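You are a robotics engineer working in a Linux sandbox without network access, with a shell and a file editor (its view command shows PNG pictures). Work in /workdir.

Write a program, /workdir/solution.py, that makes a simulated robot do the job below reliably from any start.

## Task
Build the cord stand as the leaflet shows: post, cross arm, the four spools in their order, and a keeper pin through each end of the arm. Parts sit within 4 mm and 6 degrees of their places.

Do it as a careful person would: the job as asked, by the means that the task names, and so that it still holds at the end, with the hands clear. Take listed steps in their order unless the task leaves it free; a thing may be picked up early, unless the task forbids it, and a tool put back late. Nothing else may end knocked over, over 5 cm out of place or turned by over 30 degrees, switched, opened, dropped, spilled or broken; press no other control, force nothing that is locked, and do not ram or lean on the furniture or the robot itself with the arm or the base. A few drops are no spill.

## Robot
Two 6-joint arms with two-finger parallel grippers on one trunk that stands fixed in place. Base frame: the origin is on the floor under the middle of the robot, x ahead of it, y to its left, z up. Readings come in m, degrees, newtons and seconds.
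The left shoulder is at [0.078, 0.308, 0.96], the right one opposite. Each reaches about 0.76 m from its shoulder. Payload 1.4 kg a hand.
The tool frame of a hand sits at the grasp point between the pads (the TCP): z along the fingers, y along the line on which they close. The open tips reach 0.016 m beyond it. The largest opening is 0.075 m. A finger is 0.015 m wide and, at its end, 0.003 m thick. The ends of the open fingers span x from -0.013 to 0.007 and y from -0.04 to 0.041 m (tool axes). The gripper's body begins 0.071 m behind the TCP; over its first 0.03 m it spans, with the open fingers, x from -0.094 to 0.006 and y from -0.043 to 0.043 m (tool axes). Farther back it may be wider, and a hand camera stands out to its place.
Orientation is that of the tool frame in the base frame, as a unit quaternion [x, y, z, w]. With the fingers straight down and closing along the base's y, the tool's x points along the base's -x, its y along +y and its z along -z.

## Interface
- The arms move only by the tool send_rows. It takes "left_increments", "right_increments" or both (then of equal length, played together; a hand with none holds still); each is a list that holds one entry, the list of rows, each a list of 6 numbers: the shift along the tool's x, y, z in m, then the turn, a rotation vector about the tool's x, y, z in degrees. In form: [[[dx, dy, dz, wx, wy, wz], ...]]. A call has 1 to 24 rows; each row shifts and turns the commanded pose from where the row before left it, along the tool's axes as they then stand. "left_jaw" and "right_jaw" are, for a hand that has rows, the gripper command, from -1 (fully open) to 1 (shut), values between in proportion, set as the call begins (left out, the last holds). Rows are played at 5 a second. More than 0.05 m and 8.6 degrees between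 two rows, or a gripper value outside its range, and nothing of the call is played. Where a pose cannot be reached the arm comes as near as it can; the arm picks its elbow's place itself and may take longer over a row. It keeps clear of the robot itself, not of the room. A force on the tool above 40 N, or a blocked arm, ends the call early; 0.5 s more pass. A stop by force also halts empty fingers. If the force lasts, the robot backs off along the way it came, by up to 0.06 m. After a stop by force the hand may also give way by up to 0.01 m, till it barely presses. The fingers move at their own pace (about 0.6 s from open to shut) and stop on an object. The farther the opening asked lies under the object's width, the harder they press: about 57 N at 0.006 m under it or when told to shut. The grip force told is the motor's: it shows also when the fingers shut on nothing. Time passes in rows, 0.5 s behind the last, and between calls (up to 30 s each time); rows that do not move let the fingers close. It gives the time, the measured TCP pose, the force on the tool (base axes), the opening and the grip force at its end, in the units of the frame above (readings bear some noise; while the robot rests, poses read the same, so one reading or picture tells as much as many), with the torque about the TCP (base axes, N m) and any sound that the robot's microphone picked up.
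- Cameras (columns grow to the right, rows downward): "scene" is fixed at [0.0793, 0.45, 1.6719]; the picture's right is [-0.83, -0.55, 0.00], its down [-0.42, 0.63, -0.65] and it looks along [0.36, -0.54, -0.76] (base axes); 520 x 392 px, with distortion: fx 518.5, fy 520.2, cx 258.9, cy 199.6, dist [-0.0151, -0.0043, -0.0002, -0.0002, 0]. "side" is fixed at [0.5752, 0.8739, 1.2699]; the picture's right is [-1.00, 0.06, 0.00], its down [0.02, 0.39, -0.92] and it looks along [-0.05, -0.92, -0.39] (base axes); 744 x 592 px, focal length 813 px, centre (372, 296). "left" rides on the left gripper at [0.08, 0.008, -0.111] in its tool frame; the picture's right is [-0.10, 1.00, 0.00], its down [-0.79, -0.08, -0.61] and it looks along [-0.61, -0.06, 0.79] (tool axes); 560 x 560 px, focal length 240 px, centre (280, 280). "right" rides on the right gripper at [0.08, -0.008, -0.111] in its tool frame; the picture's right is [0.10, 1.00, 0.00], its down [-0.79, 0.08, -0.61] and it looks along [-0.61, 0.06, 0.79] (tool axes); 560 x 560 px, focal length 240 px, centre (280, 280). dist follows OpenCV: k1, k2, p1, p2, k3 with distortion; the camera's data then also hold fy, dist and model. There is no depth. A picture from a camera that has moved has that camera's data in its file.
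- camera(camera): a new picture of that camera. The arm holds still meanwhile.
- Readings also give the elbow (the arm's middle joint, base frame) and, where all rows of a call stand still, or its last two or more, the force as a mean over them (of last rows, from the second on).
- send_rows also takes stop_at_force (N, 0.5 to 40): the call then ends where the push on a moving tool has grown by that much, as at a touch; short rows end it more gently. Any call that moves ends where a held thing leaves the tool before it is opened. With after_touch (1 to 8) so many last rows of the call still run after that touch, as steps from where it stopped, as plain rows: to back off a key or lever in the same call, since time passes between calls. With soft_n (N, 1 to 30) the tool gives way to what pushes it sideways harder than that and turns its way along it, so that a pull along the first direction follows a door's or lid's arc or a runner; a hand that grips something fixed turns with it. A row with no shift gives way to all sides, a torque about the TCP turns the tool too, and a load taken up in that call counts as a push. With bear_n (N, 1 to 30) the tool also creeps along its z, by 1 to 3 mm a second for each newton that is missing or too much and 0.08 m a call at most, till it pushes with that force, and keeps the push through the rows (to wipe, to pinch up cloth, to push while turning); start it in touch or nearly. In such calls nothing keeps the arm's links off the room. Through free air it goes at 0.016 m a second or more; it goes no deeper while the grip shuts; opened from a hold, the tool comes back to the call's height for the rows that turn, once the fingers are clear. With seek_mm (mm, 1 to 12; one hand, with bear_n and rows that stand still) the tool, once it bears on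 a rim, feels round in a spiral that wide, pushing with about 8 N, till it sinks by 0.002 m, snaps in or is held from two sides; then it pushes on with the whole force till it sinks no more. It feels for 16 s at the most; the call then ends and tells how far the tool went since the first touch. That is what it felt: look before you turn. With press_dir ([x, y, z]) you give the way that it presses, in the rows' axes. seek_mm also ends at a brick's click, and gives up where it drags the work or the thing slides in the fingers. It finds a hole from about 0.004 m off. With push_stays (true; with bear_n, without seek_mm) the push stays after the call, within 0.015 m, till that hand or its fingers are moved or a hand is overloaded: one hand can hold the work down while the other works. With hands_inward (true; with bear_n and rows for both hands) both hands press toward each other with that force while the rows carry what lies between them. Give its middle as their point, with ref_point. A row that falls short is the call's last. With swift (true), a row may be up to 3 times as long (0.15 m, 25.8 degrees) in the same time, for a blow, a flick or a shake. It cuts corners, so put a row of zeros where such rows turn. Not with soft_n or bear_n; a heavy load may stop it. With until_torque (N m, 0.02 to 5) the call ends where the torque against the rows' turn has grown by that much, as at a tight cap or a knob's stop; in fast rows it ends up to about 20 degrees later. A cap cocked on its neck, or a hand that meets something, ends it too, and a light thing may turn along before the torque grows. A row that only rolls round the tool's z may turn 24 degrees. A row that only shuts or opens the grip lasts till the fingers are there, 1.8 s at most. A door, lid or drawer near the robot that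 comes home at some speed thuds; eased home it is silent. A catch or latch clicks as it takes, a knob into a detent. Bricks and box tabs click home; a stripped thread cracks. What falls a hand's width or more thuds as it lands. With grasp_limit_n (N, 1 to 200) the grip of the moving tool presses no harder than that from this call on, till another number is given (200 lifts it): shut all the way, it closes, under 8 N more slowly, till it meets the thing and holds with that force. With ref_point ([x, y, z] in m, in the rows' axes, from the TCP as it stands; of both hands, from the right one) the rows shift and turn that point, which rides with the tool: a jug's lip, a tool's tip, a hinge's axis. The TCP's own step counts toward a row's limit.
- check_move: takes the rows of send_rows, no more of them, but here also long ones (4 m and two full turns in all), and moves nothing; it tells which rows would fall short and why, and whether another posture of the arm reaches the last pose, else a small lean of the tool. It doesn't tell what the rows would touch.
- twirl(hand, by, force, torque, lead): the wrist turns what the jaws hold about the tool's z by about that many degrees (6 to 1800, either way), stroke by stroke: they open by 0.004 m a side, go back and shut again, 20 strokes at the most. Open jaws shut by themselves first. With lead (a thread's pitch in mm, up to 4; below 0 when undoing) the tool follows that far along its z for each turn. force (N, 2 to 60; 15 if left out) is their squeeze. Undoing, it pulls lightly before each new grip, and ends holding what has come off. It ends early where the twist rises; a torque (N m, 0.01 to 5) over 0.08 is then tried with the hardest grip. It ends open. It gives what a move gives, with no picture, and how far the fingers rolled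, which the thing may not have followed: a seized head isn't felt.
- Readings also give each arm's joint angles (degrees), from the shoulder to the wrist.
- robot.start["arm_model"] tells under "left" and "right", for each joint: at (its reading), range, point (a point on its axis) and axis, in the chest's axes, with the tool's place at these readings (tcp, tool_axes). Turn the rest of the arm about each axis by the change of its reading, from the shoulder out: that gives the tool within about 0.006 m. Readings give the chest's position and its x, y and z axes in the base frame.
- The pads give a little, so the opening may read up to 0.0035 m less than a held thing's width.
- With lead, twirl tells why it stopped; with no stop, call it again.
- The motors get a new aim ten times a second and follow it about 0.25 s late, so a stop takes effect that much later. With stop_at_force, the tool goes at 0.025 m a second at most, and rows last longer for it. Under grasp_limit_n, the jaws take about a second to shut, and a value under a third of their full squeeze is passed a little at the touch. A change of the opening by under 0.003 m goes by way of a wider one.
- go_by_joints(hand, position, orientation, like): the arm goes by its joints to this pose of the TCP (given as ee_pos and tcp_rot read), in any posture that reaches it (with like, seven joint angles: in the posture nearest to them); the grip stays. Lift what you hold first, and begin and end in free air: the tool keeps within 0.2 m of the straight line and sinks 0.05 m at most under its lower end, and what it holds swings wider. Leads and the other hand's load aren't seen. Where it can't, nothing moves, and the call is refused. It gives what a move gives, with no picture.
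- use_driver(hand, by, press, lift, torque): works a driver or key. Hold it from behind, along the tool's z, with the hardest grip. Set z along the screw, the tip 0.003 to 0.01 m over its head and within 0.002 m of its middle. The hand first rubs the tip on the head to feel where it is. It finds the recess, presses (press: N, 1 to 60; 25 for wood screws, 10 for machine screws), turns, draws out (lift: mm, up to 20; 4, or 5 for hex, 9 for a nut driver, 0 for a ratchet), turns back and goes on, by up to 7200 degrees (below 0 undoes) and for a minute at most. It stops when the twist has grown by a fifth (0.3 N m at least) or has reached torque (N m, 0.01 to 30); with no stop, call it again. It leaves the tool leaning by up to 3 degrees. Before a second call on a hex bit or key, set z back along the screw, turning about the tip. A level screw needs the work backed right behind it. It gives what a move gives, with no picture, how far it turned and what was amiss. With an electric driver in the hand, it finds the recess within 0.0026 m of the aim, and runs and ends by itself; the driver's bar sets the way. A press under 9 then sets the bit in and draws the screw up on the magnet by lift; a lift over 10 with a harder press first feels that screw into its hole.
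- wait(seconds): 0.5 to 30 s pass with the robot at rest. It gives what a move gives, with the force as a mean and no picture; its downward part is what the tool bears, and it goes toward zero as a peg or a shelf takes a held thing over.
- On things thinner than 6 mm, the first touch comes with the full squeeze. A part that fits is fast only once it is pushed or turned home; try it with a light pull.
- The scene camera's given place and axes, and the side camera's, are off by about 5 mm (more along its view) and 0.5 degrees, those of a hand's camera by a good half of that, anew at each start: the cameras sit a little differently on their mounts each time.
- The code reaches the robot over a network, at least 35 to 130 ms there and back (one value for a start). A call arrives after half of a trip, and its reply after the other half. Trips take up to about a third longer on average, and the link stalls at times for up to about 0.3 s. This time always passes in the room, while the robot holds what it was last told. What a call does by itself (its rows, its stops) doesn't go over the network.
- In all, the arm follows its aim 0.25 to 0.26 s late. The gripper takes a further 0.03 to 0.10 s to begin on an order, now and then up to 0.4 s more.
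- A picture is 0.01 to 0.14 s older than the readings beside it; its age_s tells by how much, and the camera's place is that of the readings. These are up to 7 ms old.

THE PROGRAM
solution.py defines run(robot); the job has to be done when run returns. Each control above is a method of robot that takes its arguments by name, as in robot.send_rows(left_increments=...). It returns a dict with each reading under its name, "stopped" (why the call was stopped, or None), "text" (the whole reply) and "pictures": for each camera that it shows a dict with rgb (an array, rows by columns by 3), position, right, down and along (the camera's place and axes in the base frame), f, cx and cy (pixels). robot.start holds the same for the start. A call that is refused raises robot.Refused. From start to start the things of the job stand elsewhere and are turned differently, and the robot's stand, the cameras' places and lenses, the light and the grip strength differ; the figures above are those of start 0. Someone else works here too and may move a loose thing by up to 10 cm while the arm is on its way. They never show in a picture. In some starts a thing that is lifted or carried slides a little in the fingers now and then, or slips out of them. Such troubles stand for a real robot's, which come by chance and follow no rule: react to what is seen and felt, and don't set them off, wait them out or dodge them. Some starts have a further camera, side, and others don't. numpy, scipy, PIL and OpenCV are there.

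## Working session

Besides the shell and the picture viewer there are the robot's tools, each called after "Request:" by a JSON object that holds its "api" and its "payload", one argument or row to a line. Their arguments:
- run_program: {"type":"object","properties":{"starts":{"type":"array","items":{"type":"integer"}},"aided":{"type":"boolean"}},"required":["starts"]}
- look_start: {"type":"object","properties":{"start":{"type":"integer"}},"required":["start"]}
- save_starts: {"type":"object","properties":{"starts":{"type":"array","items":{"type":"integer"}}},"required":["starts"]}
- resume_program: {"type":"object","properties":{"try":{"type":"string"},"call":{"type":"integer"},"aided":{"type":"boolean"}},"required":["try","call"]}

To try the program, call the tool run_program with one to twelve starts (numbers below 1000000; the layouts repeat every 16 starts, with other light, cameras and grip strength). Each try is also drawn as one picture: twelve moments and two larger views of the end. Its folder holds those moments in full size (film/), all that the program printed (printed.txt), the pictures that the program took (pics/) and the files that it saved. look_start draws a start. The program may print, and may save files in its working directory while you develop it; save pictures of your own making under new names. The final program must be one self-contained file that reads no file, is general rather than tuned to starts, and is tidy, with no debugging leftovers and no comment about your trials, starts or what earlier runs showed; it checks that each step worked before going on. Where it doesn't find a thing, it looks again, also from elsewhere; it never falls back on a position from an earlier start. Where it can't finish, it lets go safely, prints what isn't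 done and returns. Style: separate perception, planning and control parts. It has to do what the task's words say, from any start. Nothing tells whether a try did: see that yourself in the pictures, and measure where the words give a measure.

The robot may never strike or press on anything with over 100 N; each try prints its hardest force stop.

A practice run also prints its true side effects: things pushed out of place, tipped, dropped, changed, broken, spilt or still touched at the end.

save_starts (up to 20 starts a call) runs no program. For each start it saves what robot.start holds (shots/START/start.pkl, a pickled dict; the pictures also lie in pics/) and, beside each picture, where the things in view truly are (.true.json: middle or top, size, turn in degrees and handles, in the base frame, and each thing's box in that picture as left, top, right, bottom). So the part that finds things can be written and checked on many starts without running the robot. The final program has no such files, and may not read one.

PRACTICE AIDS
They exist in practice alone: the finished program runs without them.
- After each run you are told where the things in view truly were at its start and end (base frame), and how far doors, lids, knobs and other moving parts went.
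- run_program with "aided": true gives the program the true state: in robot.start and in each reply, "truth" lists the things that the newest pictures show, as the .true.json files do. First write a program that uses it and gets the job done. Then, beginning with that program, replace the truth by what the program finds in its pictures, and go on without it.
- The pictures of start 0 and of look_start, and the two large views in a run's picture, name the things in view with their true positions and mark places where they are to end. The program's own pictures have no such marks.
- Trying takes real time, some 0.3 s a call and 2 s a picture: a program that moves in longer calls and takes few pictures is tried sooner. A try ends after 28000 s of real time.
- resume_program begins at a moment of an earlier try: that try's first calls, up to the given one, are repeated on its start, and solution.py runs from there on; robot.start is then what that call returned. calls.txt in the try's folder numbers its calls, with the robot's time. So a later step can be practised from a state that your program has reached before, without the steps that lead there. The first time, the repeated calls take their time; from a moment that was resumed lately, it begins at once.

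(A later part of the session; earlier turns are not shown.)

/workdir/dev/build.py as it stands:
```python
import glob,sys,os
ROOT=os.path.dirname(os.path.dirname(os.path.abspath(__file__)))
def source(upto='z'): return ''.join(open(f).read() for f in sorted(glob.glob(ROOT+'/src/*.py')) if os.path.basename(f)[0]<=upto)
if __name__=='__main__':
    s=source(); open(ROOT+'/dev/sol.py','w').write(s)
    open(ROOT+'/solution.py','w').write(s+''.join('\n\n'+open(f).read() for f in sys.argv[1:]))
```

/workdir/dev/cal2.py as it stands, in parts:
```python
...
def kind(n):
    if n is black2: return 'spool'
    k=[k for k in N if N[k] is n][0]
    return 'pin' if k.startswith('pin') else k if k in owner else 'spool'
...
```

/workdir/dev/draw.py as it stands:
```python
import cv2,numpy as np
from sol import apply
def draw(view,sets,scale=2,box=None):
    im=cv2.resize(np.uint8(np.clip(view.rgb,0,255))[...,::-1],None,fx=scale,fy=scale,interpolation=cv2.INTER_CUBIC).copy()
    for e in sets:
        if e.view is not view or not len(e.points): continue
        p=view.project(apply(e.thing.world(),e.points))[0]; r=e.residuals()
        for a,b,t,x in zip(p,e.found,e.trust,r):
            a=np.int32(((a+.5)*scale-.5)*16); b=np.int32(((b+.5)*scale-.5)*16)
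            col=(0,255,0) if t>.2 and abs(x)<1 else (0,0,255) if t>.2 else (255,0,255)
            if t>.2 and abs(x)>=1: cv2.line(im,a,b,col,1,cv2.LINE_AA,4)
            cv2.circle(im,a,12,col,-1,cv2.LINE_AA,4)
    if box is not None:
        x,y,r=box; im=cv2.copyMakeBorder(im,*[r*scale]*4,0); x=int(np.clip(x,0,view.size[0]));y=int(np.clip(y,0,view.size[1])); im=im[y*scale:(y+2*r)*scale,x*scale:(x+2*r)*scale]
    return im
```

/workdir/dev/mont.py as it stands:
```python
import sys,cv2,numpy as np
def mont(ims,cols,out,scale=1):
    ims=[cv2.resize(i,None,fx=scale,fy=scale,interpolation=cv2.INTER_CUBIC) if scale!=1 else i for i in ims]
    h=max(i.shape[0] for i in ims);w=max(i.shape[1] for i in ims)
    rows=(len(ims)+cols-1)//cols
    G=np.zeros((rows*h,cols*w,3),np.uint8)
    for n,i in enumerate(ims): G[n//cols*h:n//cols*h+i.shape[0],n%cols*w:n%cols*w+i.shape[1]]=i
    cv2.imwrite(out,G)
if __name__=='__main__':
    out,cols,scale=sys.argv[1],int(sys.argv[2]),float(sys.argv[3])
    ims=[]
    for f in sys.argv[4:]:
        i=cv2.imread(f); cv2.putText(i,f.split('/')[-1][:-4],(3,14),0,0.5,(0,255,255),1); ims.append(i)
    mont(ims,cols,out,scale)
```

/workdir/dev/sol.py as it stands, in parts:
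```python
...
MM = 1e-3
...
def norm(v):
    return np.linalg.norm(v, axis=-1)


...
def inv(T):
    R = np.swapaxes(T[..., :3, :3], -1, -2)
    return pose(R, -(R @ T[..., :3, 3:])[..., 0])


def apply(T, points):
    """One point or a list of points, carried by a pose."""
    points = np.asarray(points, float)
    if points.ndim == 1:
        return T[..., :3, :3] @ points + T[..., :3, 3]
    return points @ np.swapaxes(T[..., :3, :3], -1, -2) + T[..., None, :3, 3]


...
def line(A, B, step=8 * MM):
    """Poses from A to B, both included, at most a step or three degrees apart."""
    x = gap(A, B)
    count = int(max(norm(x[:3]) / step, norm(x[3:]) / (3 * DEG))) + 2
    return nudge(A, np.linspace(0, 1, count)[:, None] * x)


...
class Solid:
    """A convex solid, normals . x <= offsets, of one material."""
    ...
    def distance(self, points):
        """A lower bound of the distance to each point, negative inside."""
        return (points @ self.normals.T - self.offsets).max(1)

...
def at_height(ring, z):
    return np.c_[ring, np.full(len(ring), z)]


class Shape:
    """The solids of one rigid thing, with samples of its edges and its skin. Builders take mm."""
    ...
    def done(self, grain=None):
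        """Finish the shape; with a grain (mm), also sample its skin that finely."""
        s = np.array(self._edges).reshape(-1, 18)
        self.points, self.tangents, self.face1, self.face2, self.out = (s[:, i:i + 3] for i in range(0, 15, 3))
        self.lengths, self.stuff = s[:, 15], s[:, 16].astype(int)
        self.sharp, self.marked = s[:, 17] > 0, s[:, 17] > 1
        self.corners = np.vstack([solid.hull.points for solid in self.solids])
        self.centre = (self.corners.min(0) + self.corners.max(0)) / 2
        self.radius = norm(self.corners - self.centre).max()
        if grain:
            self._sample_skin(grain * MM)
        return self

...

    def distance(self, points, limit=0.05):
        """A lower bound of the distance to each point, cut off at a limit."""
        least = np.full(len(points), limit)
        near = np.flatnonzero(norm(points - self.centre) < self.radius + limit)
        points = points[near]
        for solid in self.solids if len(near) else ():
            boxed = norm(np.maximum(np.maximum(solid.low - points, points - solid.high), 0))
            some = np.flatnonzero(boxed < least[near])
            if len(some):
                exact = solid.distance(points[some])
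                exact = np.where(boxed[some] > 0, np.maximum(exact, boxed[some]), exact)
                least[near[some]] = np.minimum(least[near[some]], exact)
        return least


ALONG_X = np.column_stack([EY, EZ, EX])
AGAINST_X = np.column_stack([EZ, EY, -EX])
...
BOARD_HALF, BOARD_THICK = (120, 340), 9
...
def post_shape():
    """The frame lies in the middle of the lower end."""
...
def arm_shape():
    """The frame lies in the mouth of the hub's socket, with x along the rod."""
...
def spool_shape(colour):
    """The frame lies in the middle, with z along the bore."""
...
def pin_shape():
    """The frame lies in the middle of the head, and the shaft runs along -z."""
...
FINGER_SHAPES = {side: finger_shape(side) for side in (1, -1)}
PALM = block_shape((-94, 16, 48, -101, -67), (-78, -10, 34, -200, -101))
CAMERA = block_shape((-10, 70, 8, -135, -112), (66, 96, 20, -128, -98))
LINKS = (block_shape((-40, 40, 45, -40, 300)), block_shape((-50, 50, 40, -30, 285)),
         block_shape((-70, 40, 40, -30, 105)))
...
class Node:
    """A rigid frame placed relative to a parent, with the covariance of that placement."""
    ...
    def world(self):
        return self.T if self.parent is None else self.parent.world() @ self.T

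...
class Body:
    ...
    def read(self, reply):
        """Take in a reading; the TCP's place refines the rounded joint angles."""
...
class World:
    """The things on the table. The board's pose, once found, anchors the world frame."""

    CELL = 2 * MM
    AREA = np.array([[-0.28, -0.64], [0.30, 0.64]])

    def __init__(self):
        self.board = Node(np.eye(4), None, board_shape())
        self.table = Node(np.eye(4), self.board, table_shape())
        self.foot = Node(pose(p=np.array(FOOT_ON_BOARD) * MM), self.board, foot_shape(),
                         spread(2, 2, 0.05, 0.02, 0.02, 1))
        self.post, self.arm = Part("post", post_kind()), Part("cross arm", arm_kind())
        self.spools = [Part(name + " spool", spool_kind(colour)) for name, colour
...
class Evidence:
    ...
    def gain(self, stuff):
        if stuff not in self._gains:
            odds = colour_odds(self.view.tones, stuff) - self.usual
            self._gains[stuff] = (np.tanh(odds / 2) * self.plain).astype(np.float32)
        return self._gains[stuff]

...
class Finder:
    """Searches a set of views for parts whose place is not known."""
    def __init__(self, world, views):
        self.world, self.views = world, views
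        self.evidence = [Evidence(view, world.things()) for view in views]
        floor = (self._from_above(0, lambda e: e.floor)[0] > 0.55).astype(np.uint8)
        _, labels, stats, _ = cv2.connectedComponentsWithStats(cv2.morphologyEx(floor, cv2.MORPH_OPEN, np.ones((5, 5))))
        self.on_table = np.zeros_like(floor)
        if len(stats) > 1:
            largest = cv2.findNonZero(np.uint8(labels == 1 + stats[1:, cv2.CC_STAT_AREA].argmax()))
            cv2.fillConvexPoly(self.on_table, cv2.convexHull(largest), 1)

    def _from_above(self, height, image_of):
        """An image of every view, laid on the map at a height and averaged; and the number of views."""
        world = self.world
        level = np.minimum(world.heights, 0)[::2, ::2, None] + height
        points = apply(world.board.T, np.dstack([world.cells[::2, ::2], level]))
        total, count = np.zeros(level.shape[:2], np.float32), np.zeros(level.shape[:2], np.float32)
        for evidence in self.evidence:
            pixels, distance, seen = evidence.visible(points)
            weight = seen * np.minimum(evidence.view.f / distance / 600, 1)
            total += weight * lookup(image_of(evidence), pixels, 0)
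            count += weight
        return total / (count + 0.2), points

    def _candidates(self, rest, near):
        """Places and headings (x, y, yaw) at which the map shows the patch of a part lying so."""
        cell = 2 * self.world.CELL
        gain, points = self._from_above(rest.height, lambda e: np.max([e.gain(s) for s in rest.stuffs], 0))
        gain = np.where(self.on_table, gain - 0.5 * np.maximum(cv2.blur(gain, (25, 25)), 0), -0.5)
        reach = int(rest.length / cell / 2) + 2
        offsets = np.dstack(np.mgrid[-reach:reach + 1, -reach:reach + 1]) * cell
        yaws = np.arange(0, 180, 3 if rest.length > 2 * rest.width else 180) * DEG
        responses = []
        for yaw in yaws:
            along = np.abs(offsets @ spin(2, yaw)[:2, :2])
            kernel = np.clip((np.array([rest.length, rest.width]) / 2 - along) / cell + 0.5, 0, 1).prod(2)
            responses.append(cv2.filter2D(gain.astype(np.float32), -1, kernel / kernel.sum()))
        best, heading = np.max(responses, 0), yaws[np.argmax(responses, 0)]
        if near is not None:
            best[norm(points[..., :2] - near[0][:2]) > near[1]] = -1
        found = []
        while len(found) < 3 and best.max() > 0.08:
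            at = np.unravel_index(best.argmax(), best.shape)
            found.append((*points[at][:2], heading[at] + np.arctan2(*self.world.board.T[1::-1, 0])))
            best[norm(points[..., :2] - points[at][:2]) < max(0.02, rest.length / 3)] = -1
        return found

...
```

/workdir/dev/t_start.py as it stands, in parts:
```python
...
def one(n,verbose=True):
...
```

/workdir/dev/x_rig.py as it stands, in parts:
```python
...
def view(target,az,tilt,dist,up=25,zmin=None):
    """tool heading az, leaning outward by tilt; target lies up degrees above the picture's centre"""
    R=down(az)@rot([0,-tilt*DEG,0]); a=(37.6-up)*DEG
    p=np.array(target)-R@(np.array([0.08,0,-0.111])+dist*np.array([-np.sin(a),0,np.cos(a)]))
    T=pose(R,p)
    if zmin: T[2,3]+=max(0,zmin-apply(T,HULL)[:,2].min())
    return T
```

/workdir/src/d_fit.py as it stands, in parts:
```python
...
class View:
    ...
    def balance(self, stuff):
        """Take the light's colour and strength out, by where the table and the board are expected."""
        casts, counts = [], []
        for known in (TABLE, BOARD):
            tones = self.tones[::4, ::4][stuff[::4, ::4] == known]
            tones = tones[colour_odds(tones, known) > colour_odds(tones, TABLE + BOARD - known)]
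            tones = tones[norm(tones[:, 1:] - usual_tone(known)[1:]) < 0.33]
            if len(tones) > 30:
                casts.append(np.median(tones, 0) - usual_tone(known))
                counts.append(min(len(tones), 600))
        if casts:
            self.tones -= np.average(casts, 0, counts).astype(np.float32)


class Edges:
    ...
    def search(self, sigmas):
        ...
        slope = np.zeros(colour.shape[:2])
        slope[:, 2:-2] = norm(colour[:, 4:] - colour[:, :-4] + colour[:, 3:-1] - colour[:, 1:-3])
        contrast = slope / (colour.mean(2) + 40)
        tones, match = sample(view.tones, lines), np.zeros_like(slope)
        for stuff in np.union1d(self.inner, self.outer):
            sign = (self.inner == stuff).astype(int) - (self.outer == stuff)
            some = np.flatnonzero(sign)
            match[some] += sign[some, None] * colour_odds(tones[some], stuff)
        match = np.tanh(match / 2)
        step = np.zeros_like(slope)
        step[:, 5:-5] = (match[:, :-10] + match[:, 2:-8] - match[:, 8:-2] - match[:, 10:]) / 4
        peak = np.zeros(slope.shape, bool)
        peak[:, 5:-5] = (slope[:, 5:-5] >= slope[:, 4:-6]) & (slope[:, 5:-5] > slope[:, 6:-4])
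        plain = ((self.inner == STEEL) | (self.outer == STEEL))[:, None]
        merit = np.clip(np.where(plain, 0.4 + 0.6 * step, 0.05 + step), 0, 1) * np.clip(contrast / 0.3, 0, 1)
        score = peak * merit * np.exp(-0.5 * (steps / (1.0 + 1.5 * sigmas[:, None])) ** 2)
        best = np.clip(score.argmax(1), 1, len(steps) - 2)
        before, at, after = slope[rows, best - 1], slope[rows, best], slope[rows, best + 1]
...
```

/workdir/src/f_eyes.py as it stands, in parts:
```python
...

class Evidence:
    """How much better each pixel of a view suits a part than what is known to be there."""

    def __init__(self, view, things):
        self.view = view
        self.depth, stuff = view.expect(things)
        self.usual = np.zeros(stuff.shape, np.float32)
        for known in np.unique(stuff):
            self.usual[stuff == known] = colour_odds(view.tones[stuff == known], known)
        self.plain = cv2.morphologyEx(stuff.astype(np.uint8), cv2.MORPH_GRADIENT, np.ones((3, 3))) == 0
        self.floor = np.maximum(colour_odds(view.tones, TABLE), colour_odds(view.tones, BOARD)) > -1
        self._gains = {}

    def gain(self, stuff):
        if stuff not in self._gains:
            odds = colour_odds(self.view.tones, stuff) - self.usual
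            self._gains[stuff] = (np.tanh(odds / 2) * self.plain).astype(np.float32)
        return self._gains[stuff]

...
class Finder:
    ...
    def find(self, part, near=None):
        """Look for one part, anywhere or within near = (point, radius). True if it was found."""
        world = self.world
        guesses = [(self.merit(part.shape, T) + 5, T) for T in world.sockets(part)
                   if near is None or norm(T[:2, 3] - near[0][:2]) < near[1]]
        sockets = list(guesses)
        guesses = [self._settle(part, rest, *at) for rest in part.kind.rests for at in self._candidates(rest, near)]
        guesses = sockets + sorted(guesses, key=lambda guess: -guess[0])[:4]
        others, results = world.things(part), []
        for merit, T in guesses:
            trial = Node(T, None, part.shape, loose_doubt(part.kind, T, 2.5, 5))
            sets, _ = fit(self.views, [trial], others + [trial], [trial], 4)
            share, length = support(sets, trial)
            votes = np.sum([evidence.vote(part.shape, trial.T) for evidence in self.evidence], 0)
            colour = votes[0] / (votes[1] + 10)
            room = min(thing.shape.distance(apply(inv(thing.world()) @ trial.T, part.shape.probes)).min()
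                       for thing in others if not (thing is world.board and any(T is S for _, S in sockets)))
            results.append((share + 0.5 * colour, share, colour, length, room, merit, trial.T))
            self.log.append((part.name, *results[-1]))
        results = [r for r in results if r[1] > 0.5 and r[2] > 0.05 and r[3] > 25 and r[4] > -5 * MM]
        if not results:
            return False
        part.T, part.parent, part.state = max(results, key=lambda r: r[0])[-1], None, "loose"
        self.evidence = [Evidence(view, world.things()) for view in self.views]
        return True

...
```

View /workdir/v/a.png

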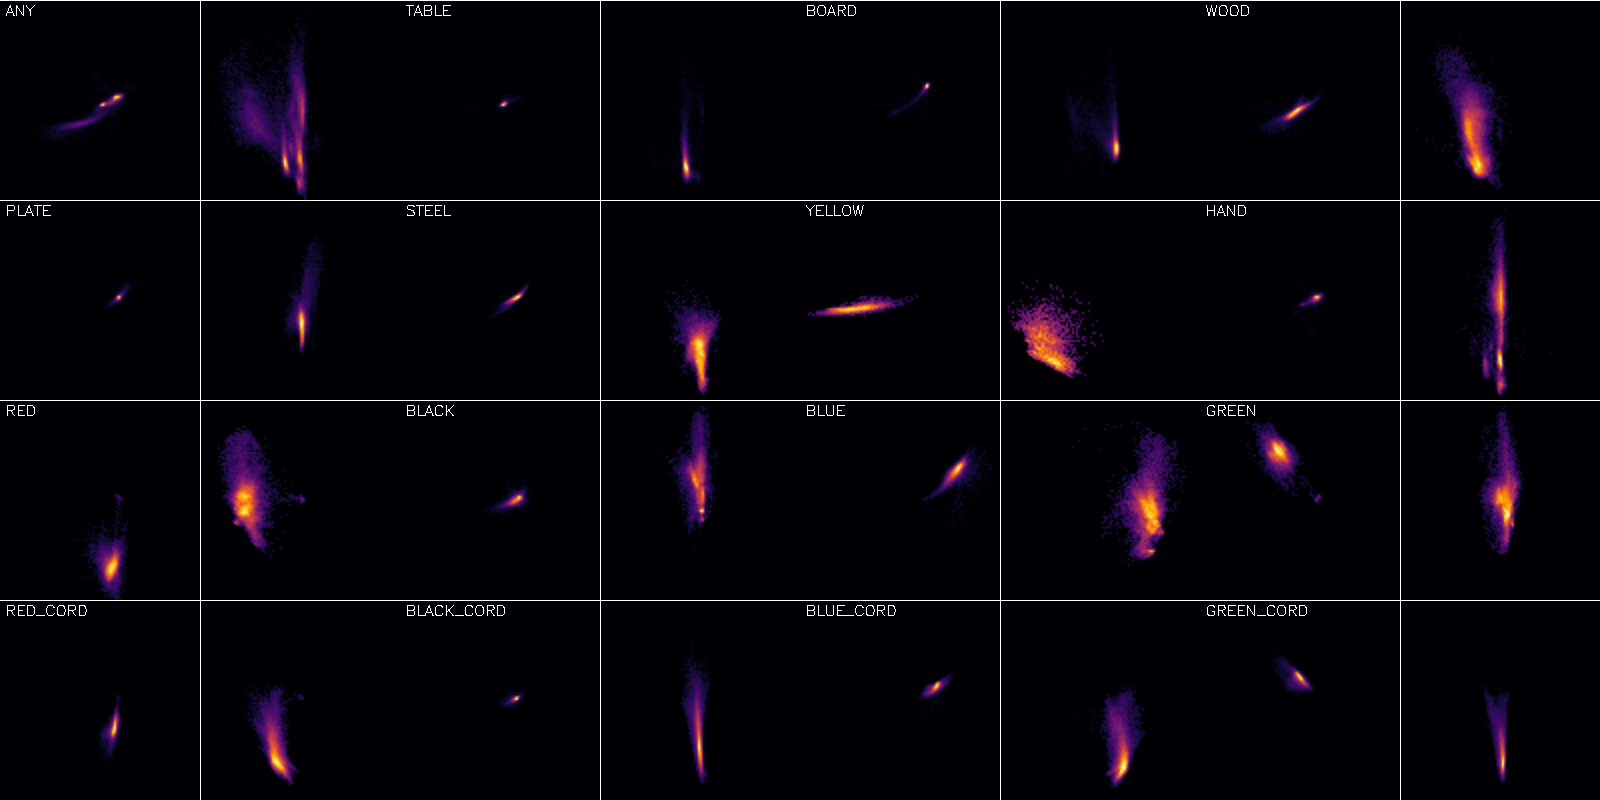

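```bash
cd /workdir; cat > dev/t_col2.py <<'E'
import sys,pickle,glob; sys.path.insert(0,'dev')
from sol import *
R=sum([pickle.load(open(f,'rb')) for f in glob.glob('v/lab*.pkl')],[])
names='ANY TABLE BOARD WOOD PLATE STEEL HOLE YELLOW HAND RED BLACK BLUE GREEN RED_CORD BLACK_CORD BLUE_CORD GREEN_CORD'.split()
for m,nm in enumerate(names):
    t=[x for k,x in R if k==m]
    if not t or not m: continue
    t=np.vstack(t).astype(float); mu=np.median(t,0); C=np.cov(t.T)
    for _ in range(20):
        d=((t-mu)@np.linalg.inv(C)*(t-mu)).sum(1); w=7/(4+d); mu=w@t/w.sum(); C=((t-mu)*w[:,None]).T@(t-mu)/len(t)
    C=C+np.diag([.15,.018,.022])**2; s=np.sqrt(np.diag(C))
    print(f'    {nm}: (({mu[0]:.2f}, {mu[1]:.2f}, {mu[2]:.2f}), ({s[0]:.2f}, {s[1]:.3f}, {s[2]:.3f}), {C[1,2]/s[1]/s[2]:.1f}),',(C[0,1:]/s[0]/s[1:]).round(1))
E
python dev/t_col2.py
```

```text
    TABLE: ((5.21, 0.07, -0.24), (0.18, 0.020, 0.028), -0.2), [-0.1  0.1]
    BOARD: ((4.88, -0.22, 0.13), (0.17, 0.026, 0.026), -0.3), [-0.1  0. ]
    WOOD: ((4.83, 0.19, -0.37), (0.38, 0.056, 0.077), -0.8), [-0.5  0.4]
    PLATE: ((4.49, -0.04, 0.00), (0.20, 0.024, 0.027), -0.2), [-0.  0.]
    STEEL: ((4.98, -0.03, -0.04), (0.27, 0.036, 0.053), -0.7), [-0.1  0.2]
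    YELLOW: ((4.87, 0.14, -1.02), (0.28, 0.041, 0.208), -0.6), [-0.6  0.4]
    HAND: ((4.45, -0.04, -0.03), (0.59, 0.029, 0.040), -0.3), [-0.2 -0.2]
    RED: ((4.11, 1.08, -0.12), (0.26, 0.099, 0.057), -0.3), [-0.1  0.1]
    BLACK: ((3.80, -0.01, -0.03), (0.31, 0.042, 0.058), -0.6), [-0.2  0.2]
    BLUE: ((4.28, -0.48, 0.61), (0.30, 0.076, 0.066), -0.8), [-0.1  0. ]
    GREEN: ((4.12, -0.76, -0.64), (0.28, 0.096, 0.077), 0.3), [-0.   0.1]
    RED_CORD: ((5.04, 0.45, -0.07), (0.25, 0.080, 0.030), -0.4), [-0.4  0.3]
    BLACK_CORD: ((4.82, -0.02, -0.04), (0.29, 0.022, 0.030), -0.3), [-0.3  0.3]
    BLUE_CORD: ((5.10, -0.22, 0.28), (0.26, 0.042, 0.043), -0.6), [-0.1 -0.1]
    GREEN_CORD: ((5.05, -0.36, -0.30), (0.23, 0.054, 0.049), 0.7), [0.2 0.4]
```

```bash
cd /workdir; cat > src/c_colour.py <<'E'


# ============================================================================
# PERCEPTION
# ============================================================================
# A pixel's tone is its log brightness, its log red over green and its log blue over green.
# Per material: the usual tone, its spread, and the correlation of the last two.

TONES = {
    TABLE: ((5.17, 0.07, -0.24), (0.24, 0.025, 0.035), -0.3),
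    BOARD: ((4.84, -0.22, 0.13), (0.24, 0.035, 0.035), -0.5),
    WOOD: ((4.83, 0.19, -0.37), (0.38, 0.056, 0.077), -0.8),
    PLATE: ((4.45, -0.04, 0.00), (0.25, 0.027, 0.030), -0.2),
    STEEL: ((4.95, -0.03, -0.04), (0.35, 0.036, 0.053), -0.7),
    HOLE: ((3.30, 0.10, -0.10), (0.45, 0.300, 0.300), 0.0),
    YELLOW: ((4.87, 0.14, -1.02), (0.30, 0.050, 0.210), -0.6),
    HAND: ((4.10, -0.04, -0.03), (0.50, 0.030, 0.040), -0.3),
    RED: ((4.11, 1.08, -0.12), (0.30, 0.120, 0.060), -0.3),
    BLACK: ((3.80, -0.01, -0.03), (0.31, 0.042, 0.058), -0.6),
    BLUE: ((4.28, -0.48, 0.61), (0.32, 0.085, 0.080), -0.7),
    GREEN: ((4.12, -0.76, -0.64), (0.30, 0.110, 0.090), 0.4),
    RED_CORD: ((5.00, 0.45, -0.07), (0.30, 0.110, 0.032), -0.4),
    BLACK_CORD: ((4.78, -0.02, -0.04), (0.38, 0.025, 0.033), -0.3),
    BLUE_CORD: ((5.06, -0.22, 0.29), (0.30, 0.050, 0.055), -0.6),
    GREEN_CORD: ((5.00, -0.36, -0.30), (0.28, 0.070, 0.060), 0.7),
}


def usual_tone(stuff):
    return np.array(TONES[stuff][0], np.float32)


def colour_odds(tones, stuff):
    """Log odds that pixels show this material and not just anything."""
    if stuff == ANY:
        return np.zeros(tones.shape[:-1], np.float32)
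    _, sigmas, rho = TONES[stuff]
    light, red, blue = np.moveaxis((tones - usual_tone(stuff)) / np.float32(sigmas), -1, 0)
    off = light ** 2 + red ** 2 + (blue - rho * red) ** 2 / (1 - rho ** 2)
    peak = float(0.05 / np.prod(sigmas) / np.sqrt(1 - rho ** 2))
    return np.log(peak * (1 + off / 4) ** -3.5 + 0.03)
E
python - <<'E'
p='src/d_fit.py'; s=open(p).read()
s=s.replace('''            tones = tones[colour_odds(tones, known) > colour_odds(tones, TABLE + BOARD - known)]
            tones = tones[norm(tones[:, 1:] - usual_tone(known)[1:]) < 0.33]
''','''            own, other = (norm((tones - usual_tone(k))[:, 1:]) for k in (known, TABLE + BOARD - known))
            tones = tones[(own < other) & (own < 0.33)]
''')
s=s.replace('''        match = np.tanh(match / 2)
        step''','''        hole = self.inner == HOLE
        match[hole] = 8 * (tones[hole, :, :1].mean(1) - tones[hole, :, 0])
        match = np.tanh(match / 3)
        step''')
open(p,'w').write(s)
p='src/f_eyes.py'; s=open(p).read()
s=s.replace("np.tanh(odds / 2) * self.plain","np.tanh(odds / 3) * self.plain").replace("colour_odds(view.tones, BOARD)) > -1","colour_odds(view.tones, BOARD)) > 0")
open(p,'w').write(s)
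E
python dev/build.py; export OMP_NUM_THREADS=1; (python dev/t_start.py 0 1 2 3 4 5 6 7 > /tmp/a.txt &  python dev/t_start.py 8 9 10 11 12 13 14 15 > /tmp/b.txt; wait); cut -c1-230 /tmp/a.txt /tmp/b.txt | sed 's/array//g; s/  */ /g'
```

```text
0 True [ 0.48 6.34 9.83 0. 0. -0.33] 2.2 [(0.95, 1516), (0.82, 615), (0.41, 612), (0.89, 1701)] 3.7
 cross arm False [-635.87 187.61 -758.58] 2.8 [([ 0.17, 0.48, 747.85, -0. , 36.66]), ([ 0.36, 0.36, 782.63, 0. , 36.01]), ([ 0.22, 0.48, 744.46, 0. , 35.04]), ([ 0.25, 0.39, 849.05, 
 keeper pin True [15.29 15.12 -0.86] 1.4 [([ 0.11, -0.66, 84.19, 0.01, -5.93]), ([ 0.31, -0.6 , 52.08, 0.01, -2.37]), ([ 0.79, 0.55, 158.16, 0. , 11.48]), ([ 0.62, 0.51, 124.84, -0. , 8.74]),
 time 15.5
1 True [ 7.01 -2.29 -0.39 0. 0. -0. ] 2.4 [(0.95, 1711), (0.97, 1919), (0.93, 1454), (0.88, 1225)] 3.5
 time 15.1
2 True [ 5.42 -12.29 -1.62 0. 0. -0.22] 2.5 [(0.9, 1309), (0.96, 1398), (0.93, 2025), (0.84, 1555)] 3.6
 time 15.6
3 True [ 4.74 6.14 -1.34 0. 0. 0.35] 2.4 [(0.91, 1506), (0.95, 2171), (0.96, 2151), (0.87, 1281)] 3.7
 cross arm False [-538.92 93.46 -747.41] 3.4 [([ 0.3 , 0.48, 867.01, -0. , 53.56]), ([ 0.32, 0.48, 923.54, -0. , 53.26]), ([ 0.29, 0.48, 863.63, 0. , 51.2 ]), ([ 0.42, 0.45, 796.35, 
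 time 16.9
4 True [9.56 7.98 1.28 0. 0. 0.16] 2.6 [(0.93, 1185), (0.86, 1078), (0.91, 2172), (0.85, 965)] 3.9
 cross arm False [-564.66 78.26 -748.03] 3.5 [([ 0.29, 0.43, 618.58, -0. , 33.33]), ([ 0.44, 0.41, 587.71, -0. , 31.19]), ([ 0.33, 0.41, 702.46, -0. , 30.95]), ([ 0.33, 0.4 , 592.88, 
 time 18.1
5 True [0.69 4.26 6.95 0. 0. 0.02] 2.9 [(0.93, 1594), (0.91, 1914), (0.93, 1217), (0.87, 1354)] 4.3
 cross arm False [-615.64 148.93 -751.7 ] 3.5 [([ 0.28, 0.47, 572.13, 0. , 30.36]), ([ 0.27, 0.44, 621.27, 0. , 28.46]), ([ 0.22, 0.41, 660.45, 0. , 27.83]), ([ 0.36, 0.38, 567.23, 
 time 16.6
6 True [ 4.32 -7.29 -7.12 0. 0. 0.43] 2.5 [(0.87, 1326), (0.95, 2191), (0.9, 2399), (0.87, 796)] 3.8
 cross arm False [-568.07 270.49 -738.63] 3.8 [([ 0.25, 0.46, 586.53, -0. , 35.73]), ([ 0.32, 0.44, 639.41, -0. , 34.27]), ([ 0.38, 0.37, 662.12, -0. , 33.29]), ([ 0.21, 0.42, 621.56, 
 time 16.9
7 True [ 5.63 -1.21 1.89 0. 0. 0.19] 2.3 [(0.87, 1411), (0.84, 653), (0.94, 809), (0.91, 1087)] 3.6
 time 16.5
8 True [ 5.45 3.13 -0.63 0. 0. 0.02] 3.1 [(0.95, 1532), (0.95, 2129), (0.93, 2030), (0.84, 974)] 4.1
 time 15.9
9 True [4.94 4.36 0.16 0. 0. 0.13] 2.3 [(0.89, 1202), (0.94, 2014), (0.9, 2175), (0.84, 1337)] 3.7
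 cross arm False [-491.13 217.64 -748.91] 2.8 [([ 0.15, 0.41, 1680.35, -0. , 56.75]), ([ 0.48, 0.45, 960.15, -0. , 53.27]), ([ 0.3 , 0.48, 894.59, -0. , 52.65]), ([ 0.26, 0.46, 931.
 time 15.9
10 True [-2.74 3.36 -2.63 0. 0. 0.41] 2.1 [(0.88, 1498), (0.37, 1005), (0.93, 1472), (0.78, 745)] 3.6
 cross arm False [-618.81 49.38 -746.12] 3.1 [([ 0.25, 0.5 , 585.88, 0. , 29.95]), ([ 0.22, 0.48, 575.6 , -0. , 29.01]), ([ 0.37, 0.38, 573.73, -0. , 25.71]), ([ 0.33, 0.37, 612.29, 
 keeper pin False [-465.81 109.38 -763.87] 1.4 [([ 0.16, -0.61, 168.23, 0.01, -7.19]), ([ 0.18, -0.53, 167.23, 0.01, -6.34]), ([ 0.83, 0.37, 123.5 , -0. , 6.64]), ([ 0.39, 0.29, 123.2 , 
 time 16.6
11 True [-2.66 36.04 26.99 0. 0. -0.16] 2.8 [(0.93, 957), (0.94, 1341), (0.94, 1122), (0.86, 812)] 4.2
 cross arm False [-664.44 218.53 -771.74] 3.4 [([ 0.16, 0.47, 667.48, -0. , 30.3 ]), ([ 0.11, 0.57, 622.4 , -0. , 28.72]), ([ 0.25, 0.54, 430.73, -0.01, 27.62]), ([ 0.19, 0.53, 456.93, 
 time 17.7
12 True [ 6.76 7.33 -0.67 0. 0. -0.17] 2.5 [(0.9, 1409), (0.92, 1981), (0.85, 2245), (0.79, 1275)] 3.9
 cross arm False [-566.51 -1.63 -744.08] 3.7 [([ 0.28, 0.43, 680.11, -0. , 37.4 ]), ([ 0.3 , 0.39, 705.85, -0. , 36.16]), ([ 0.36, 0.39, 583.17, -0. , 32.26]), ([ 0.43, 0.41, 588.9 , 
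 time 18.0
13 True [ 3.86 5.99 1.3 0. 0. -0.23] 2.7 [(0.92, 1310), (0.95, 2024), (0.94, 1825), (0.9, 1237)] 4.0
 time 17.1
14 True [ 3.16 0.11 -4.34 0. 0. -0.08] 2.6 [(0.94, 1498), (0.96, 2223), (0.9, 2013), (0.84, 1114)] 3.8
 cross arm False [-574.13 66.3 -735.41] 3.4 [([ 0.32, 0.42, 635.22, -0. , 37.05]), ([ 0.43, 0.41, 646.15, -0. , 36.41]), ([ 0.35, 0.42, 649.55, -0. , 35.32]), ([ 0.36, 0.42, 589.5 , 
 time 16.8
15 True [ 8.14 12.77 10.33 0. 0. -0.15] 2.7 [(0.89, 1613), (0.96, 2199), (0.95, 1949), (0.83, 1018)] 4.1
 cross arm False [-576.44 322.07 -754.08] 3.4 [([ 0.21, 0.59, 743.28, -0. , 39.85]), ([ 0.09, 0.57, 689.11, -0. , 38.21]), ([ 0.11, 0.59, 603.07, -0. , 34.35]), ([ 0.3 , 0.48, 520.53, 
 time 16.0
```

```bash
cd /workdir; cat > /tmp/t.py <<'E'
import sys; sys.path.insert(0,'dev')
from t_start import *
ims=[]
for n in (3,5,11):
    W,B,E,V=one(n,False); W.arm.state='lost'; F=Finder(W,V); rest=W.arm.kind.rests[0]
    g=F._from_above(rest.height, lambda e: np.max([e.gain(s) for s in rest.stuffs], 0))[0]
    rgb=np.dstack([F._from_above(0.01, lambda e: e.view.rgb[...,k])[0] for k in (2,1,0)])
    a=np.uint8(np.clip(rgb,0,255)); b=np.uint8(np.clip(g*127+127,0,255))[...,None].repeat(3,2); b[F.on_table==0,0]=255
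    for l in [l for l in Finder.log if l[0]=='cross arm'][:4]:
        T=inv(W.board.T)@l[-1]; p=(apply(T,np.array([[.12,0,.027],[-.12,0,.027]]))[:,:2]-W.AREA[0])/.004
        cv2.line(a,np.int32(p[0,::-1]),np.int32(p[1,::-1]),(0,0,255))
    ims+=[cv2.resize(x,None,fx=2.5,fy=2.5) for x in (a,b)]
mont(ims,2,'v/a.png',1)
E
python /tmp/t.py
```

```text
3 True [ 4.74  6.14 -1.34  0.    0.    0.35] 2.8 [(0.91, 1506), (0.95, 2171), (0.96, 2151), (0.87, 1281)] 4.0
    time 18.9
5 True [0.69 4.26 6.95 0.   0.   0.02] 3.4 [(0.93, 1594), (0.91, 1914), (0.93, 1217), (0.87, 1354)] 4.6
    time 16.4
11 True [-2.66 36.04 26.99  0.    0.   -0.16] 2.1 [(0.93, 957), (0.94, 1341), (0.94, 1122), (0.86, 812)] 3.1
    time 14.4
```

View /workdir/v/a.png

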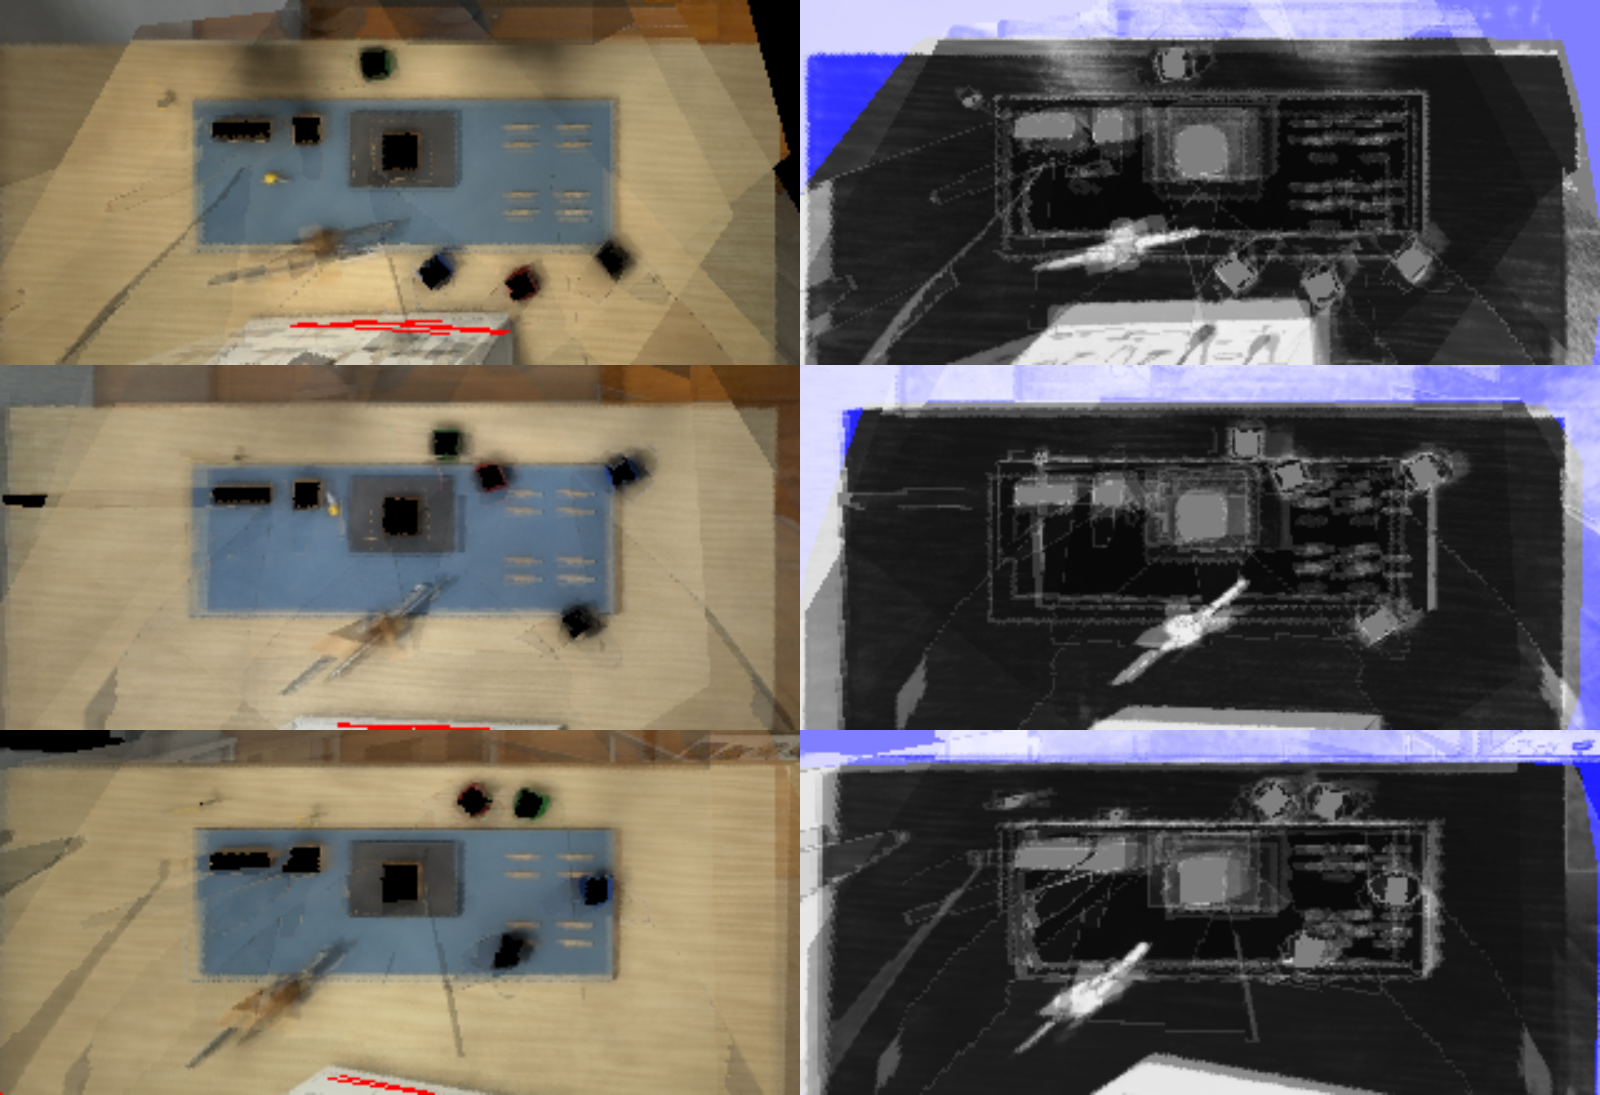

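```bash
cd /workdir; python - <<'E'
p='src/f_eyes.py'; s=open(p).read()
a=s.index("        floor = (self._from_above(0, lambda e: e.floor)"); b=s.index("    def _from_above(")
s=s[:a]+'''        other = np.pad(self._from_above(0, lambda e: e.floor)[0] < 0.45, 20, constant_values=True)
        wide = cv2.morphologyEx(other.astype(np.uint8), cv2.MORPH_OPEN, np.ones((19, 19)))
        self.off_table = cv2.dilate(wide, np.ones((3, 3)))[20:-20, 20:-20] > 0

    def leaflet(self):
        """A solid that covers the leaflet: the wide thing behind the board, leaning away."""
        cells = self.world.cells[::2, ::2]
        behind = self.off_table & (cells[..., 0] > BOARD_HALF[0] * MM) & (np.abs(cells[..., 1]) < 0.42)
        _, labels, stats, _ = cv2.connectedComponentsWithStats(behind.astype(np.uint8))
        if len(stats) < 2 or stats[1:, cv2.CC_STAT_AREA].max() < 100:
            return None
        patch = cells[labels == 1 + stats[1:, cv2.CC_STAT_AREA].argmax()]
        base = at_height(cv2.convexHull(patch.astype(np.float32))[:, 0], -BOARD_THICK * MM)
        shape = Shape(10)
        shape.solids.append(Solid(np.vstack([base, base + (0.2, 0, 0), base + (0.12, 0, 0.24)]), ANY))
        return Node(np.eye(4), self.world.board, shape.done())

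'''+s[b:]
s=s.replace("gain = np.where(self.on_table, gain - 0.5 * np.maximum(cv2.blur(gain, (25, 25)), 0), -0.5)","gain = np.where(self.off_table, -0.5, gain - 0.5 * np.maximum(cv2.blur(gain, (25, 25)), 0))")
open(p,'w').write(s)
p='src/e_world.py'; s=open(p).read()
s=s.replace("AREA = np.array([[-0.28, -0.64], [0.30, 0.64]])","AREA = np.array([[-0.28, -0.64], [0.36, 0.64]])")
open(p,'w').write(s)
p='src/b_shapes.py'; s=open(p).read()
a=s.index("    def distance(self, points, limit=0.05):"); b=s.index("ALONG_X =")
s=s[:a]+'''    def distance(self, points, limit=0.05, floor_bonus=0.0):
        """A lower bound of the distance to each point, cut off at a limit. Floors count as farther."""
        least = np.full(len(points), limit)
        near = np.flatnonzero(((points > self.low - limit) & (points < self.high + limit)).all(1))
        points = points[near]
        for solid in self.solids if len(near) else ():
            boxed = norm(np.maximum(np.maximum(solid.low - points, points - solid.high), 0))
            some = np.flatnonzero(boxed < least[near])
            if len(some):
                exact = solid.distance(points[some])
                exact = np.where(boxed[some] > 0, np.maximum(exact, boxed[some]), exact)
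                exact += floor_bonus * (solid.stuff in (TABLE, BOARD, PLATE))
                least[near[some]] = np.minimum(least[near[some]], exact)
        return least


'''+s[b:]
s=s.replace('''        self.centre = (self.corners.min(0) + self.corners.max(0)) / 2
        self.radius = norm(self.corners - self.centre).max()
        if grain''','''        self.low, self.high = self.corners.min(0), self.corners.max(0)
        self.centre = (self.low + self.high) / 2
        self.radius = norm(self.corners - self.centre).max()
        if grain''')
open(p,'w').write(s)
E
python dev/build.py; export OMP_NUM_THREADS=1; (python dev/t_start.py 0 1 2 3 4 5 6 7 > /tmp/a.txt &  python dev/t_start.py 8 9 10 11 12 13 14 15 > /tmp/b.txt; wait); grep -hv time /tmp/a.txt /tmp/b.txt | cut -c1-330 | sed 's/array//g; s/  */ /g'; python - <<'E'
import sys; sys.path.insert(0,'dev')
from sol import *
print([len(s.probes) for s in (FINGER_SHAPES[1],PALM,CAMERA,*LINKS,post_shape(),arm_shape(),spool_shape(RED),pin_shape())])
E
```

```text
0 True [ 0.48 6.34 9.83 0. 0. -0.33] 2.5 [(0.95, 1516), (0.82, 615), (0.41, 612), (0.89, 1701)] 4.1
 cross arm False [-635.87 187.61 -758.58] 3.3 [([ 0.37, 0.34, 901.48, -0. , 36.98]), ([ 0.36, 0.39, 756.63, 0. , 35.81]), ([ 0.22, 0.48, 744.46, 0. , 35.04]), ([ 0.25, 0.44, 886.73, -0.01, 34.92])]
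 keeper pin True [15.29 15.12 -0.86] 1.5 [([ 0.11, -0.66, 84.19, 0.01, -5.93]), ([ 0.31, -0.6 , 52.08, 0.01, -2.37]), ([ 0.79, 0.55, 158.16, 0. , 11.48]), ([ 0.62, 0.51, 124.84, -0. , 8.74]), ([ 0.64, 0.41, 146.58, -0. , 8.24]), ([ 0.46, 0.19, 140.82, -0. , 4.66]), a
1 True [ 7.01 -2.29 -0.39 0. 0. -0. ] 2.8 [(0.95, 1711), (0.97, 1919), (0.93, 1454), (0.88, 1225)] 4.1
2 True [ 5.42 -12.29 -1.62 0. 0. -0.22] 2.5 [(0.9, 1309), (0.96, 1398), (0.93, 2025), (0.84, 1555)] 3.9
3 True [ 4.74 6.14 -1.34 0. 0. 0.35] 2.6 [(0.91, 1506), (0.95, 2171), (0.96, 2151), (0.87, 1281)] 3.8
4 True [9.56 7.98 1.28 0. 0. 0.16] 2.3 [(0.93, 1185), (0.86, 1078), (0.91, 2172), (0.85, 965)] 3.5
 cross arm True [168.55 19.37 -5.57] 3.5 [([ 0.3 , 0.42, 642.81, -0. , 34.27]), ([ 0.29, 0.43, 618.58, -0. , 33.33]), ([ 0.51, 0.39, 554.66, -0. , 31.67]), ([ 0.33, 0.44, 590.23, -0.01, 31.06])]
5 True [0.69 4.26 6.95 0. 0. 0.02] 2.5 [(0.93, 1594), (0.91, 1914), (0.93, 1217), (0.87, 1354)] 3.9
6 True [ 4.32 -7.29 -7.12 0. 0. 0.43] 2.6 [(0.87, 1326), (0.95, 2191), (0.9, 2399), (0.87, 796)] 3.8
7 True [ 5.63 -1.21 1.89 0. 0. 0.19] 2.6 [(0.87, 1411), (0.84, 653), (0.94, 809), (0.91, 1087)] 3.9
8 True [ 5.45 3.13 -0.63 0. 0. 0.02] 2.5 [(0.95, 1532), (0.95, 2129), (0.93, 2030), (0.84, 974)] 3.7
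9 True [4.94 4.36 0.16 0. 0. 0.13] 2.5 [(0.89, 1202), (0.94, 2014), (0.9, 2175), (0.84, 1337)] 3.8
 cross arm False [-491.13 217.64 -748.91] 3.5 [([ 0.39, 0.49, 919.49, -0. , 53.42]), ([ 0.25, 0.47, 885.01, -0. , 52.63]), ([ 0.35, 0.46, 853.88, -0. , 44.92]), ([ 0.27, 0.54, 402.44, -0. , 24.2 ])]
10 True [-2.74 3.36 -2.63 0. 0. 0.41] 2.5 [(0.88, 1498), (0.37, 1005), (0.93, 1472), (0.78, 745)] 4.2
 cross arm False [-618.81 49.38 -746.12] 3.1 [([ 0.3 , 0.4 , 631.91, -0. , 26.35]), ([ 0.25, 0.43, 661.25, -0. , 25.93]), ([ 0.32, 0.44, 591.25, -0. , 25.65]), ([ 0.26, 0.37, 649.4 , -0. , 24.03])]
 keeper pin False [-465.81 109.38 -763.87] 1.5 [([ 0.16, -0.61, 168.23, 0.01, -7.19]), ([ 0.18, -0.53, 167.23, 0.01, -6.34]), ([ 0.83, 0.37, 123.5 , -0. , 6.64]), ([ 0.39, 0.29, 123.2 , -0. , 5.07]), ([ 0.41, 0.33, 113.55, -0. , 4.84]), ([ 0.51, 0.12, 152.73, -
11 True [-2.66 36.04 26.99 0. 0. -0.16] 2.5 [(0.93, 957), (0.94, 1341), (0.94, 1122), (0.86, 812)] 3.7
 cross arm False [-664.44 218.53 -771.74] 3.7 [([ 0.29, 0.54, 500.92, -0. , 28.35]), ([ 0.28, 0.51, 424.54, -0. , 26.52]), ([ 0.29, 0.45, 473.1 , -0. , 25.36]), ([ 0.27, 0.46, 454.65, -0. , 25.15])]
12 True [ 6.76 7.33 -0.67 0. 0. -0.17] 2.3 [(0.9, 1409), (0.92, 1981), (0.85, 2245), (0.79, 1275)] 3.6
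13 True [ 3.86 5.99 1.3 0. 0. -0.23] 2.6 [(0.92, 1310), (0.95, 2024), (0.94, 1825), (0.9, 1237)] 3.8
 cross arm False [-636.94 132.1 -741.05] 3.5 [([ 0.16, 0.58, 713.21, -0. , 33.71]), ([ 0.27, 0.49, 561.91, -0. , 31.83]), ([ 0.3 , 0.38, 622.3 , -0. , 31.28]), ([ 0.38, 0.43, 680.78, -0. , 30.77])]
14 True [ 3.16 0.11 -4.34 0. 0. -0.08] 2.5 [(0.94, 1498), (0.96, 2223), (0.9, 2013), (0.84, 1114)] 3.8
 cross arm False [-574.13 66.3 -735.41] 3.4 [([ 0.33, 0.42, 618.4 , -0. , 37.08]), ([ 0.43, 0.41, 646.15, -0. , 36.41]), ([ 0.35, 0.42, 649.55, -0. , 35.32]), ([ 0.36, 0.43, 600.14, -0. , 34.9 ])]
15 True [ 8.14 12.77 10.33 0. 0. -0.15] 2.5 [(0.89, 1613), (0.96, 2199), (0.95, 1949), (0.83, 1018)] 3.8
 cross arm False [-576.44 322.07 -754.08] 3.4 [([ 0.23, 0.57, 765.3 , -0. , 39.44]), ([ 0.19, 0.56, 726.78, -0. , 36.44]), ([ 0.19, 0.6 , 570.27, -0. , 33.4 ]), ([ 0.25, 0.49, 624.51, -0. , 30.58])]
[226, 148, 43, 280, 264, 136, 278, 392, 252, 232]
```

```bash
cd /workdir; python - <<'E'
p='src/f_eyes.py'; s=open(p).read()
s=s.replace("gain = np.where(self.off_table, -0.5, gain - 0.5 * np.maximum(cv2.blur(gain, (25, 25)), 0))",
"""gain = np.where(self.off_table, -0.5, gain - 2 * wide(np.maximum(cv2.dilate(gain, np.ones((3, 3))), 0)))""")
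s=s.replace('''        other = np.pad(self._from_above(0, lambda e: e.floor)[0] < 0.45, 20, constant_values=True)
        wide = cv2.morphologyEx(other.astype(np.uint8), cv2.MORPH_OPEN, np.ones((19, 19)))
        self.off_table = cv2.dilate(wide, np.ones((3, 3)))[20:-20, 20:-20] > 0
''','''        self.off_table = wide(1 - self._from_above(0, lambda e: e.floor)[0]) > 0.55
''')
s=s.replace('''class Evidence:''','''def wide(image):
    """Only those bright areas of a map that are wider than any part, or that run off its rim."""
    padded = np.pad(image, 20, constant_values=1)
    return cv2.morphologyEx(padded, cv2.MORPH_OPEN, np.ones((21, 21)))[20:-20, 20:-20]


class Evidence:''')
s=s.replace("if r[1] > 0.5 and","if r[1] > 0.6 and")
open(p,'w').write(s)
E
python dev/build.py; export OMP_NUM_THREADS=1; (python dev/t_start.py 0 1 2 3 4 5 6 7 > /tmp/a.txt &  python dev/t_start.py 8 9 10 11 12 13 14 15 > /tmp/b.txt; wait); grep -hv time /tmp/a.txt /tmp/b.txt | cut -c1-330 | sed 's/array//g; s/  */ /g' | grep -B1 '^ '; sed -i 's/(3,5,11)/(9,13,15)/' /tmp/t.py; sed -i 's/b\[F.on_table==0,0\]/b[F.off_table,0]/' /tmp/t.py; python /tmp/t.py
```

```text
0 True [ 0.48 6.34 9.83 0. 0. -0.33] 2.6 [(0.95, 1516), (0.82, 615), (0.41, 612), (0.89, 1701)] 4.4
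 keeper pin True [14.53 15.39 0.61] 1.2 [([ 0.11, -0.66, 84.19, 0.01, -5.93]), ([ 0.31, -0.6 , 52.08, 0.01, -2.37]), ([ 0.79, 0.55, 158.16, 0. , 11.48]), ([ 0.64, 0.41, 146.58, -0. , 8.24]), ([ 0.63, 0.44, 93.57, -0. , 6.67]), ([ 0.46, 0.19, 140.82, -0. , 4.66]), (
--
4 True [9.56 7.98 1.28 0. 0. 0.16] 2.7 [(0.93, 1185), (0.86, 1078), (0.91, 2172), (0.85, 965)] 3.9
 cross arm False [-564.66 78.26 -748.03] 3.5 [([ 0.32, 0.41, 605.78, -0. , 32.73]), ([ 0.33, 0.45, 615.97, -0. , 32.48]), ([ 0.26, 0.4 , 563.06, -0. , 31.23]), ([ 0.23, 0.39, 594.47, -0. , 29.71])]
--
10 True [-2.74 3.36 -2.63 0. 0. 0.41] 2.6 [(0.88, 1498), (0.37, 1005), (0.93, 1472), (0.78, 745)] 4.5
 blue spool False [-522.81 -74.62 -753.37] 1.1 [([ 0.59, 0.5 , 450.08, -0. , 31.81]), ([ 0.59, 0.49, 440.93, -0. , 31.75]), ([ 0.45, 0.42, 448.37, -0. , 22.9 ]), ([ 0.26, 0.19, 482.3 , 0. , 11.67])]
 keeper pin False [-465.81 109.38 -763.87] 1.1 [([ 0.16, -0.61, 168.23, 0.01, -7.19]), ([ 0.18, -0.53, 167.23, 0.01, -6.34]), ([ 0.83, 0.37, 123.5 , -0. , 6.64]), ([ 0.39, 0.29, 123.2 , -0. , 5.07]), ([ 0.41, 0.33, 113.55, -0. , 4.84]), ([ 0.51, 0.12, 152.73, -
9 True [4.94 4.36 0.16 0.   0.   0.13] 1.9 [(0.89, 1202), (0.94, 2014), (0.9, 2175), (0.84, 1337)] 3.0
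    time 15.5
13 True [ 3.86  5.99  1.3   0.    0.   -0.23] 2.2 [(0.92, 1310), (0.95, 2024), (0.94, 1825), (0.9, 1237)] 3.3
    time 13.6
15 True [ 8.14 12.77 10.33  0.    0.   -0.15] 2.0 [(0.89, 1613), (0.96, 2199), (0.95, 1949), (0.83, 1018)] 3.0
    time 12.7
```

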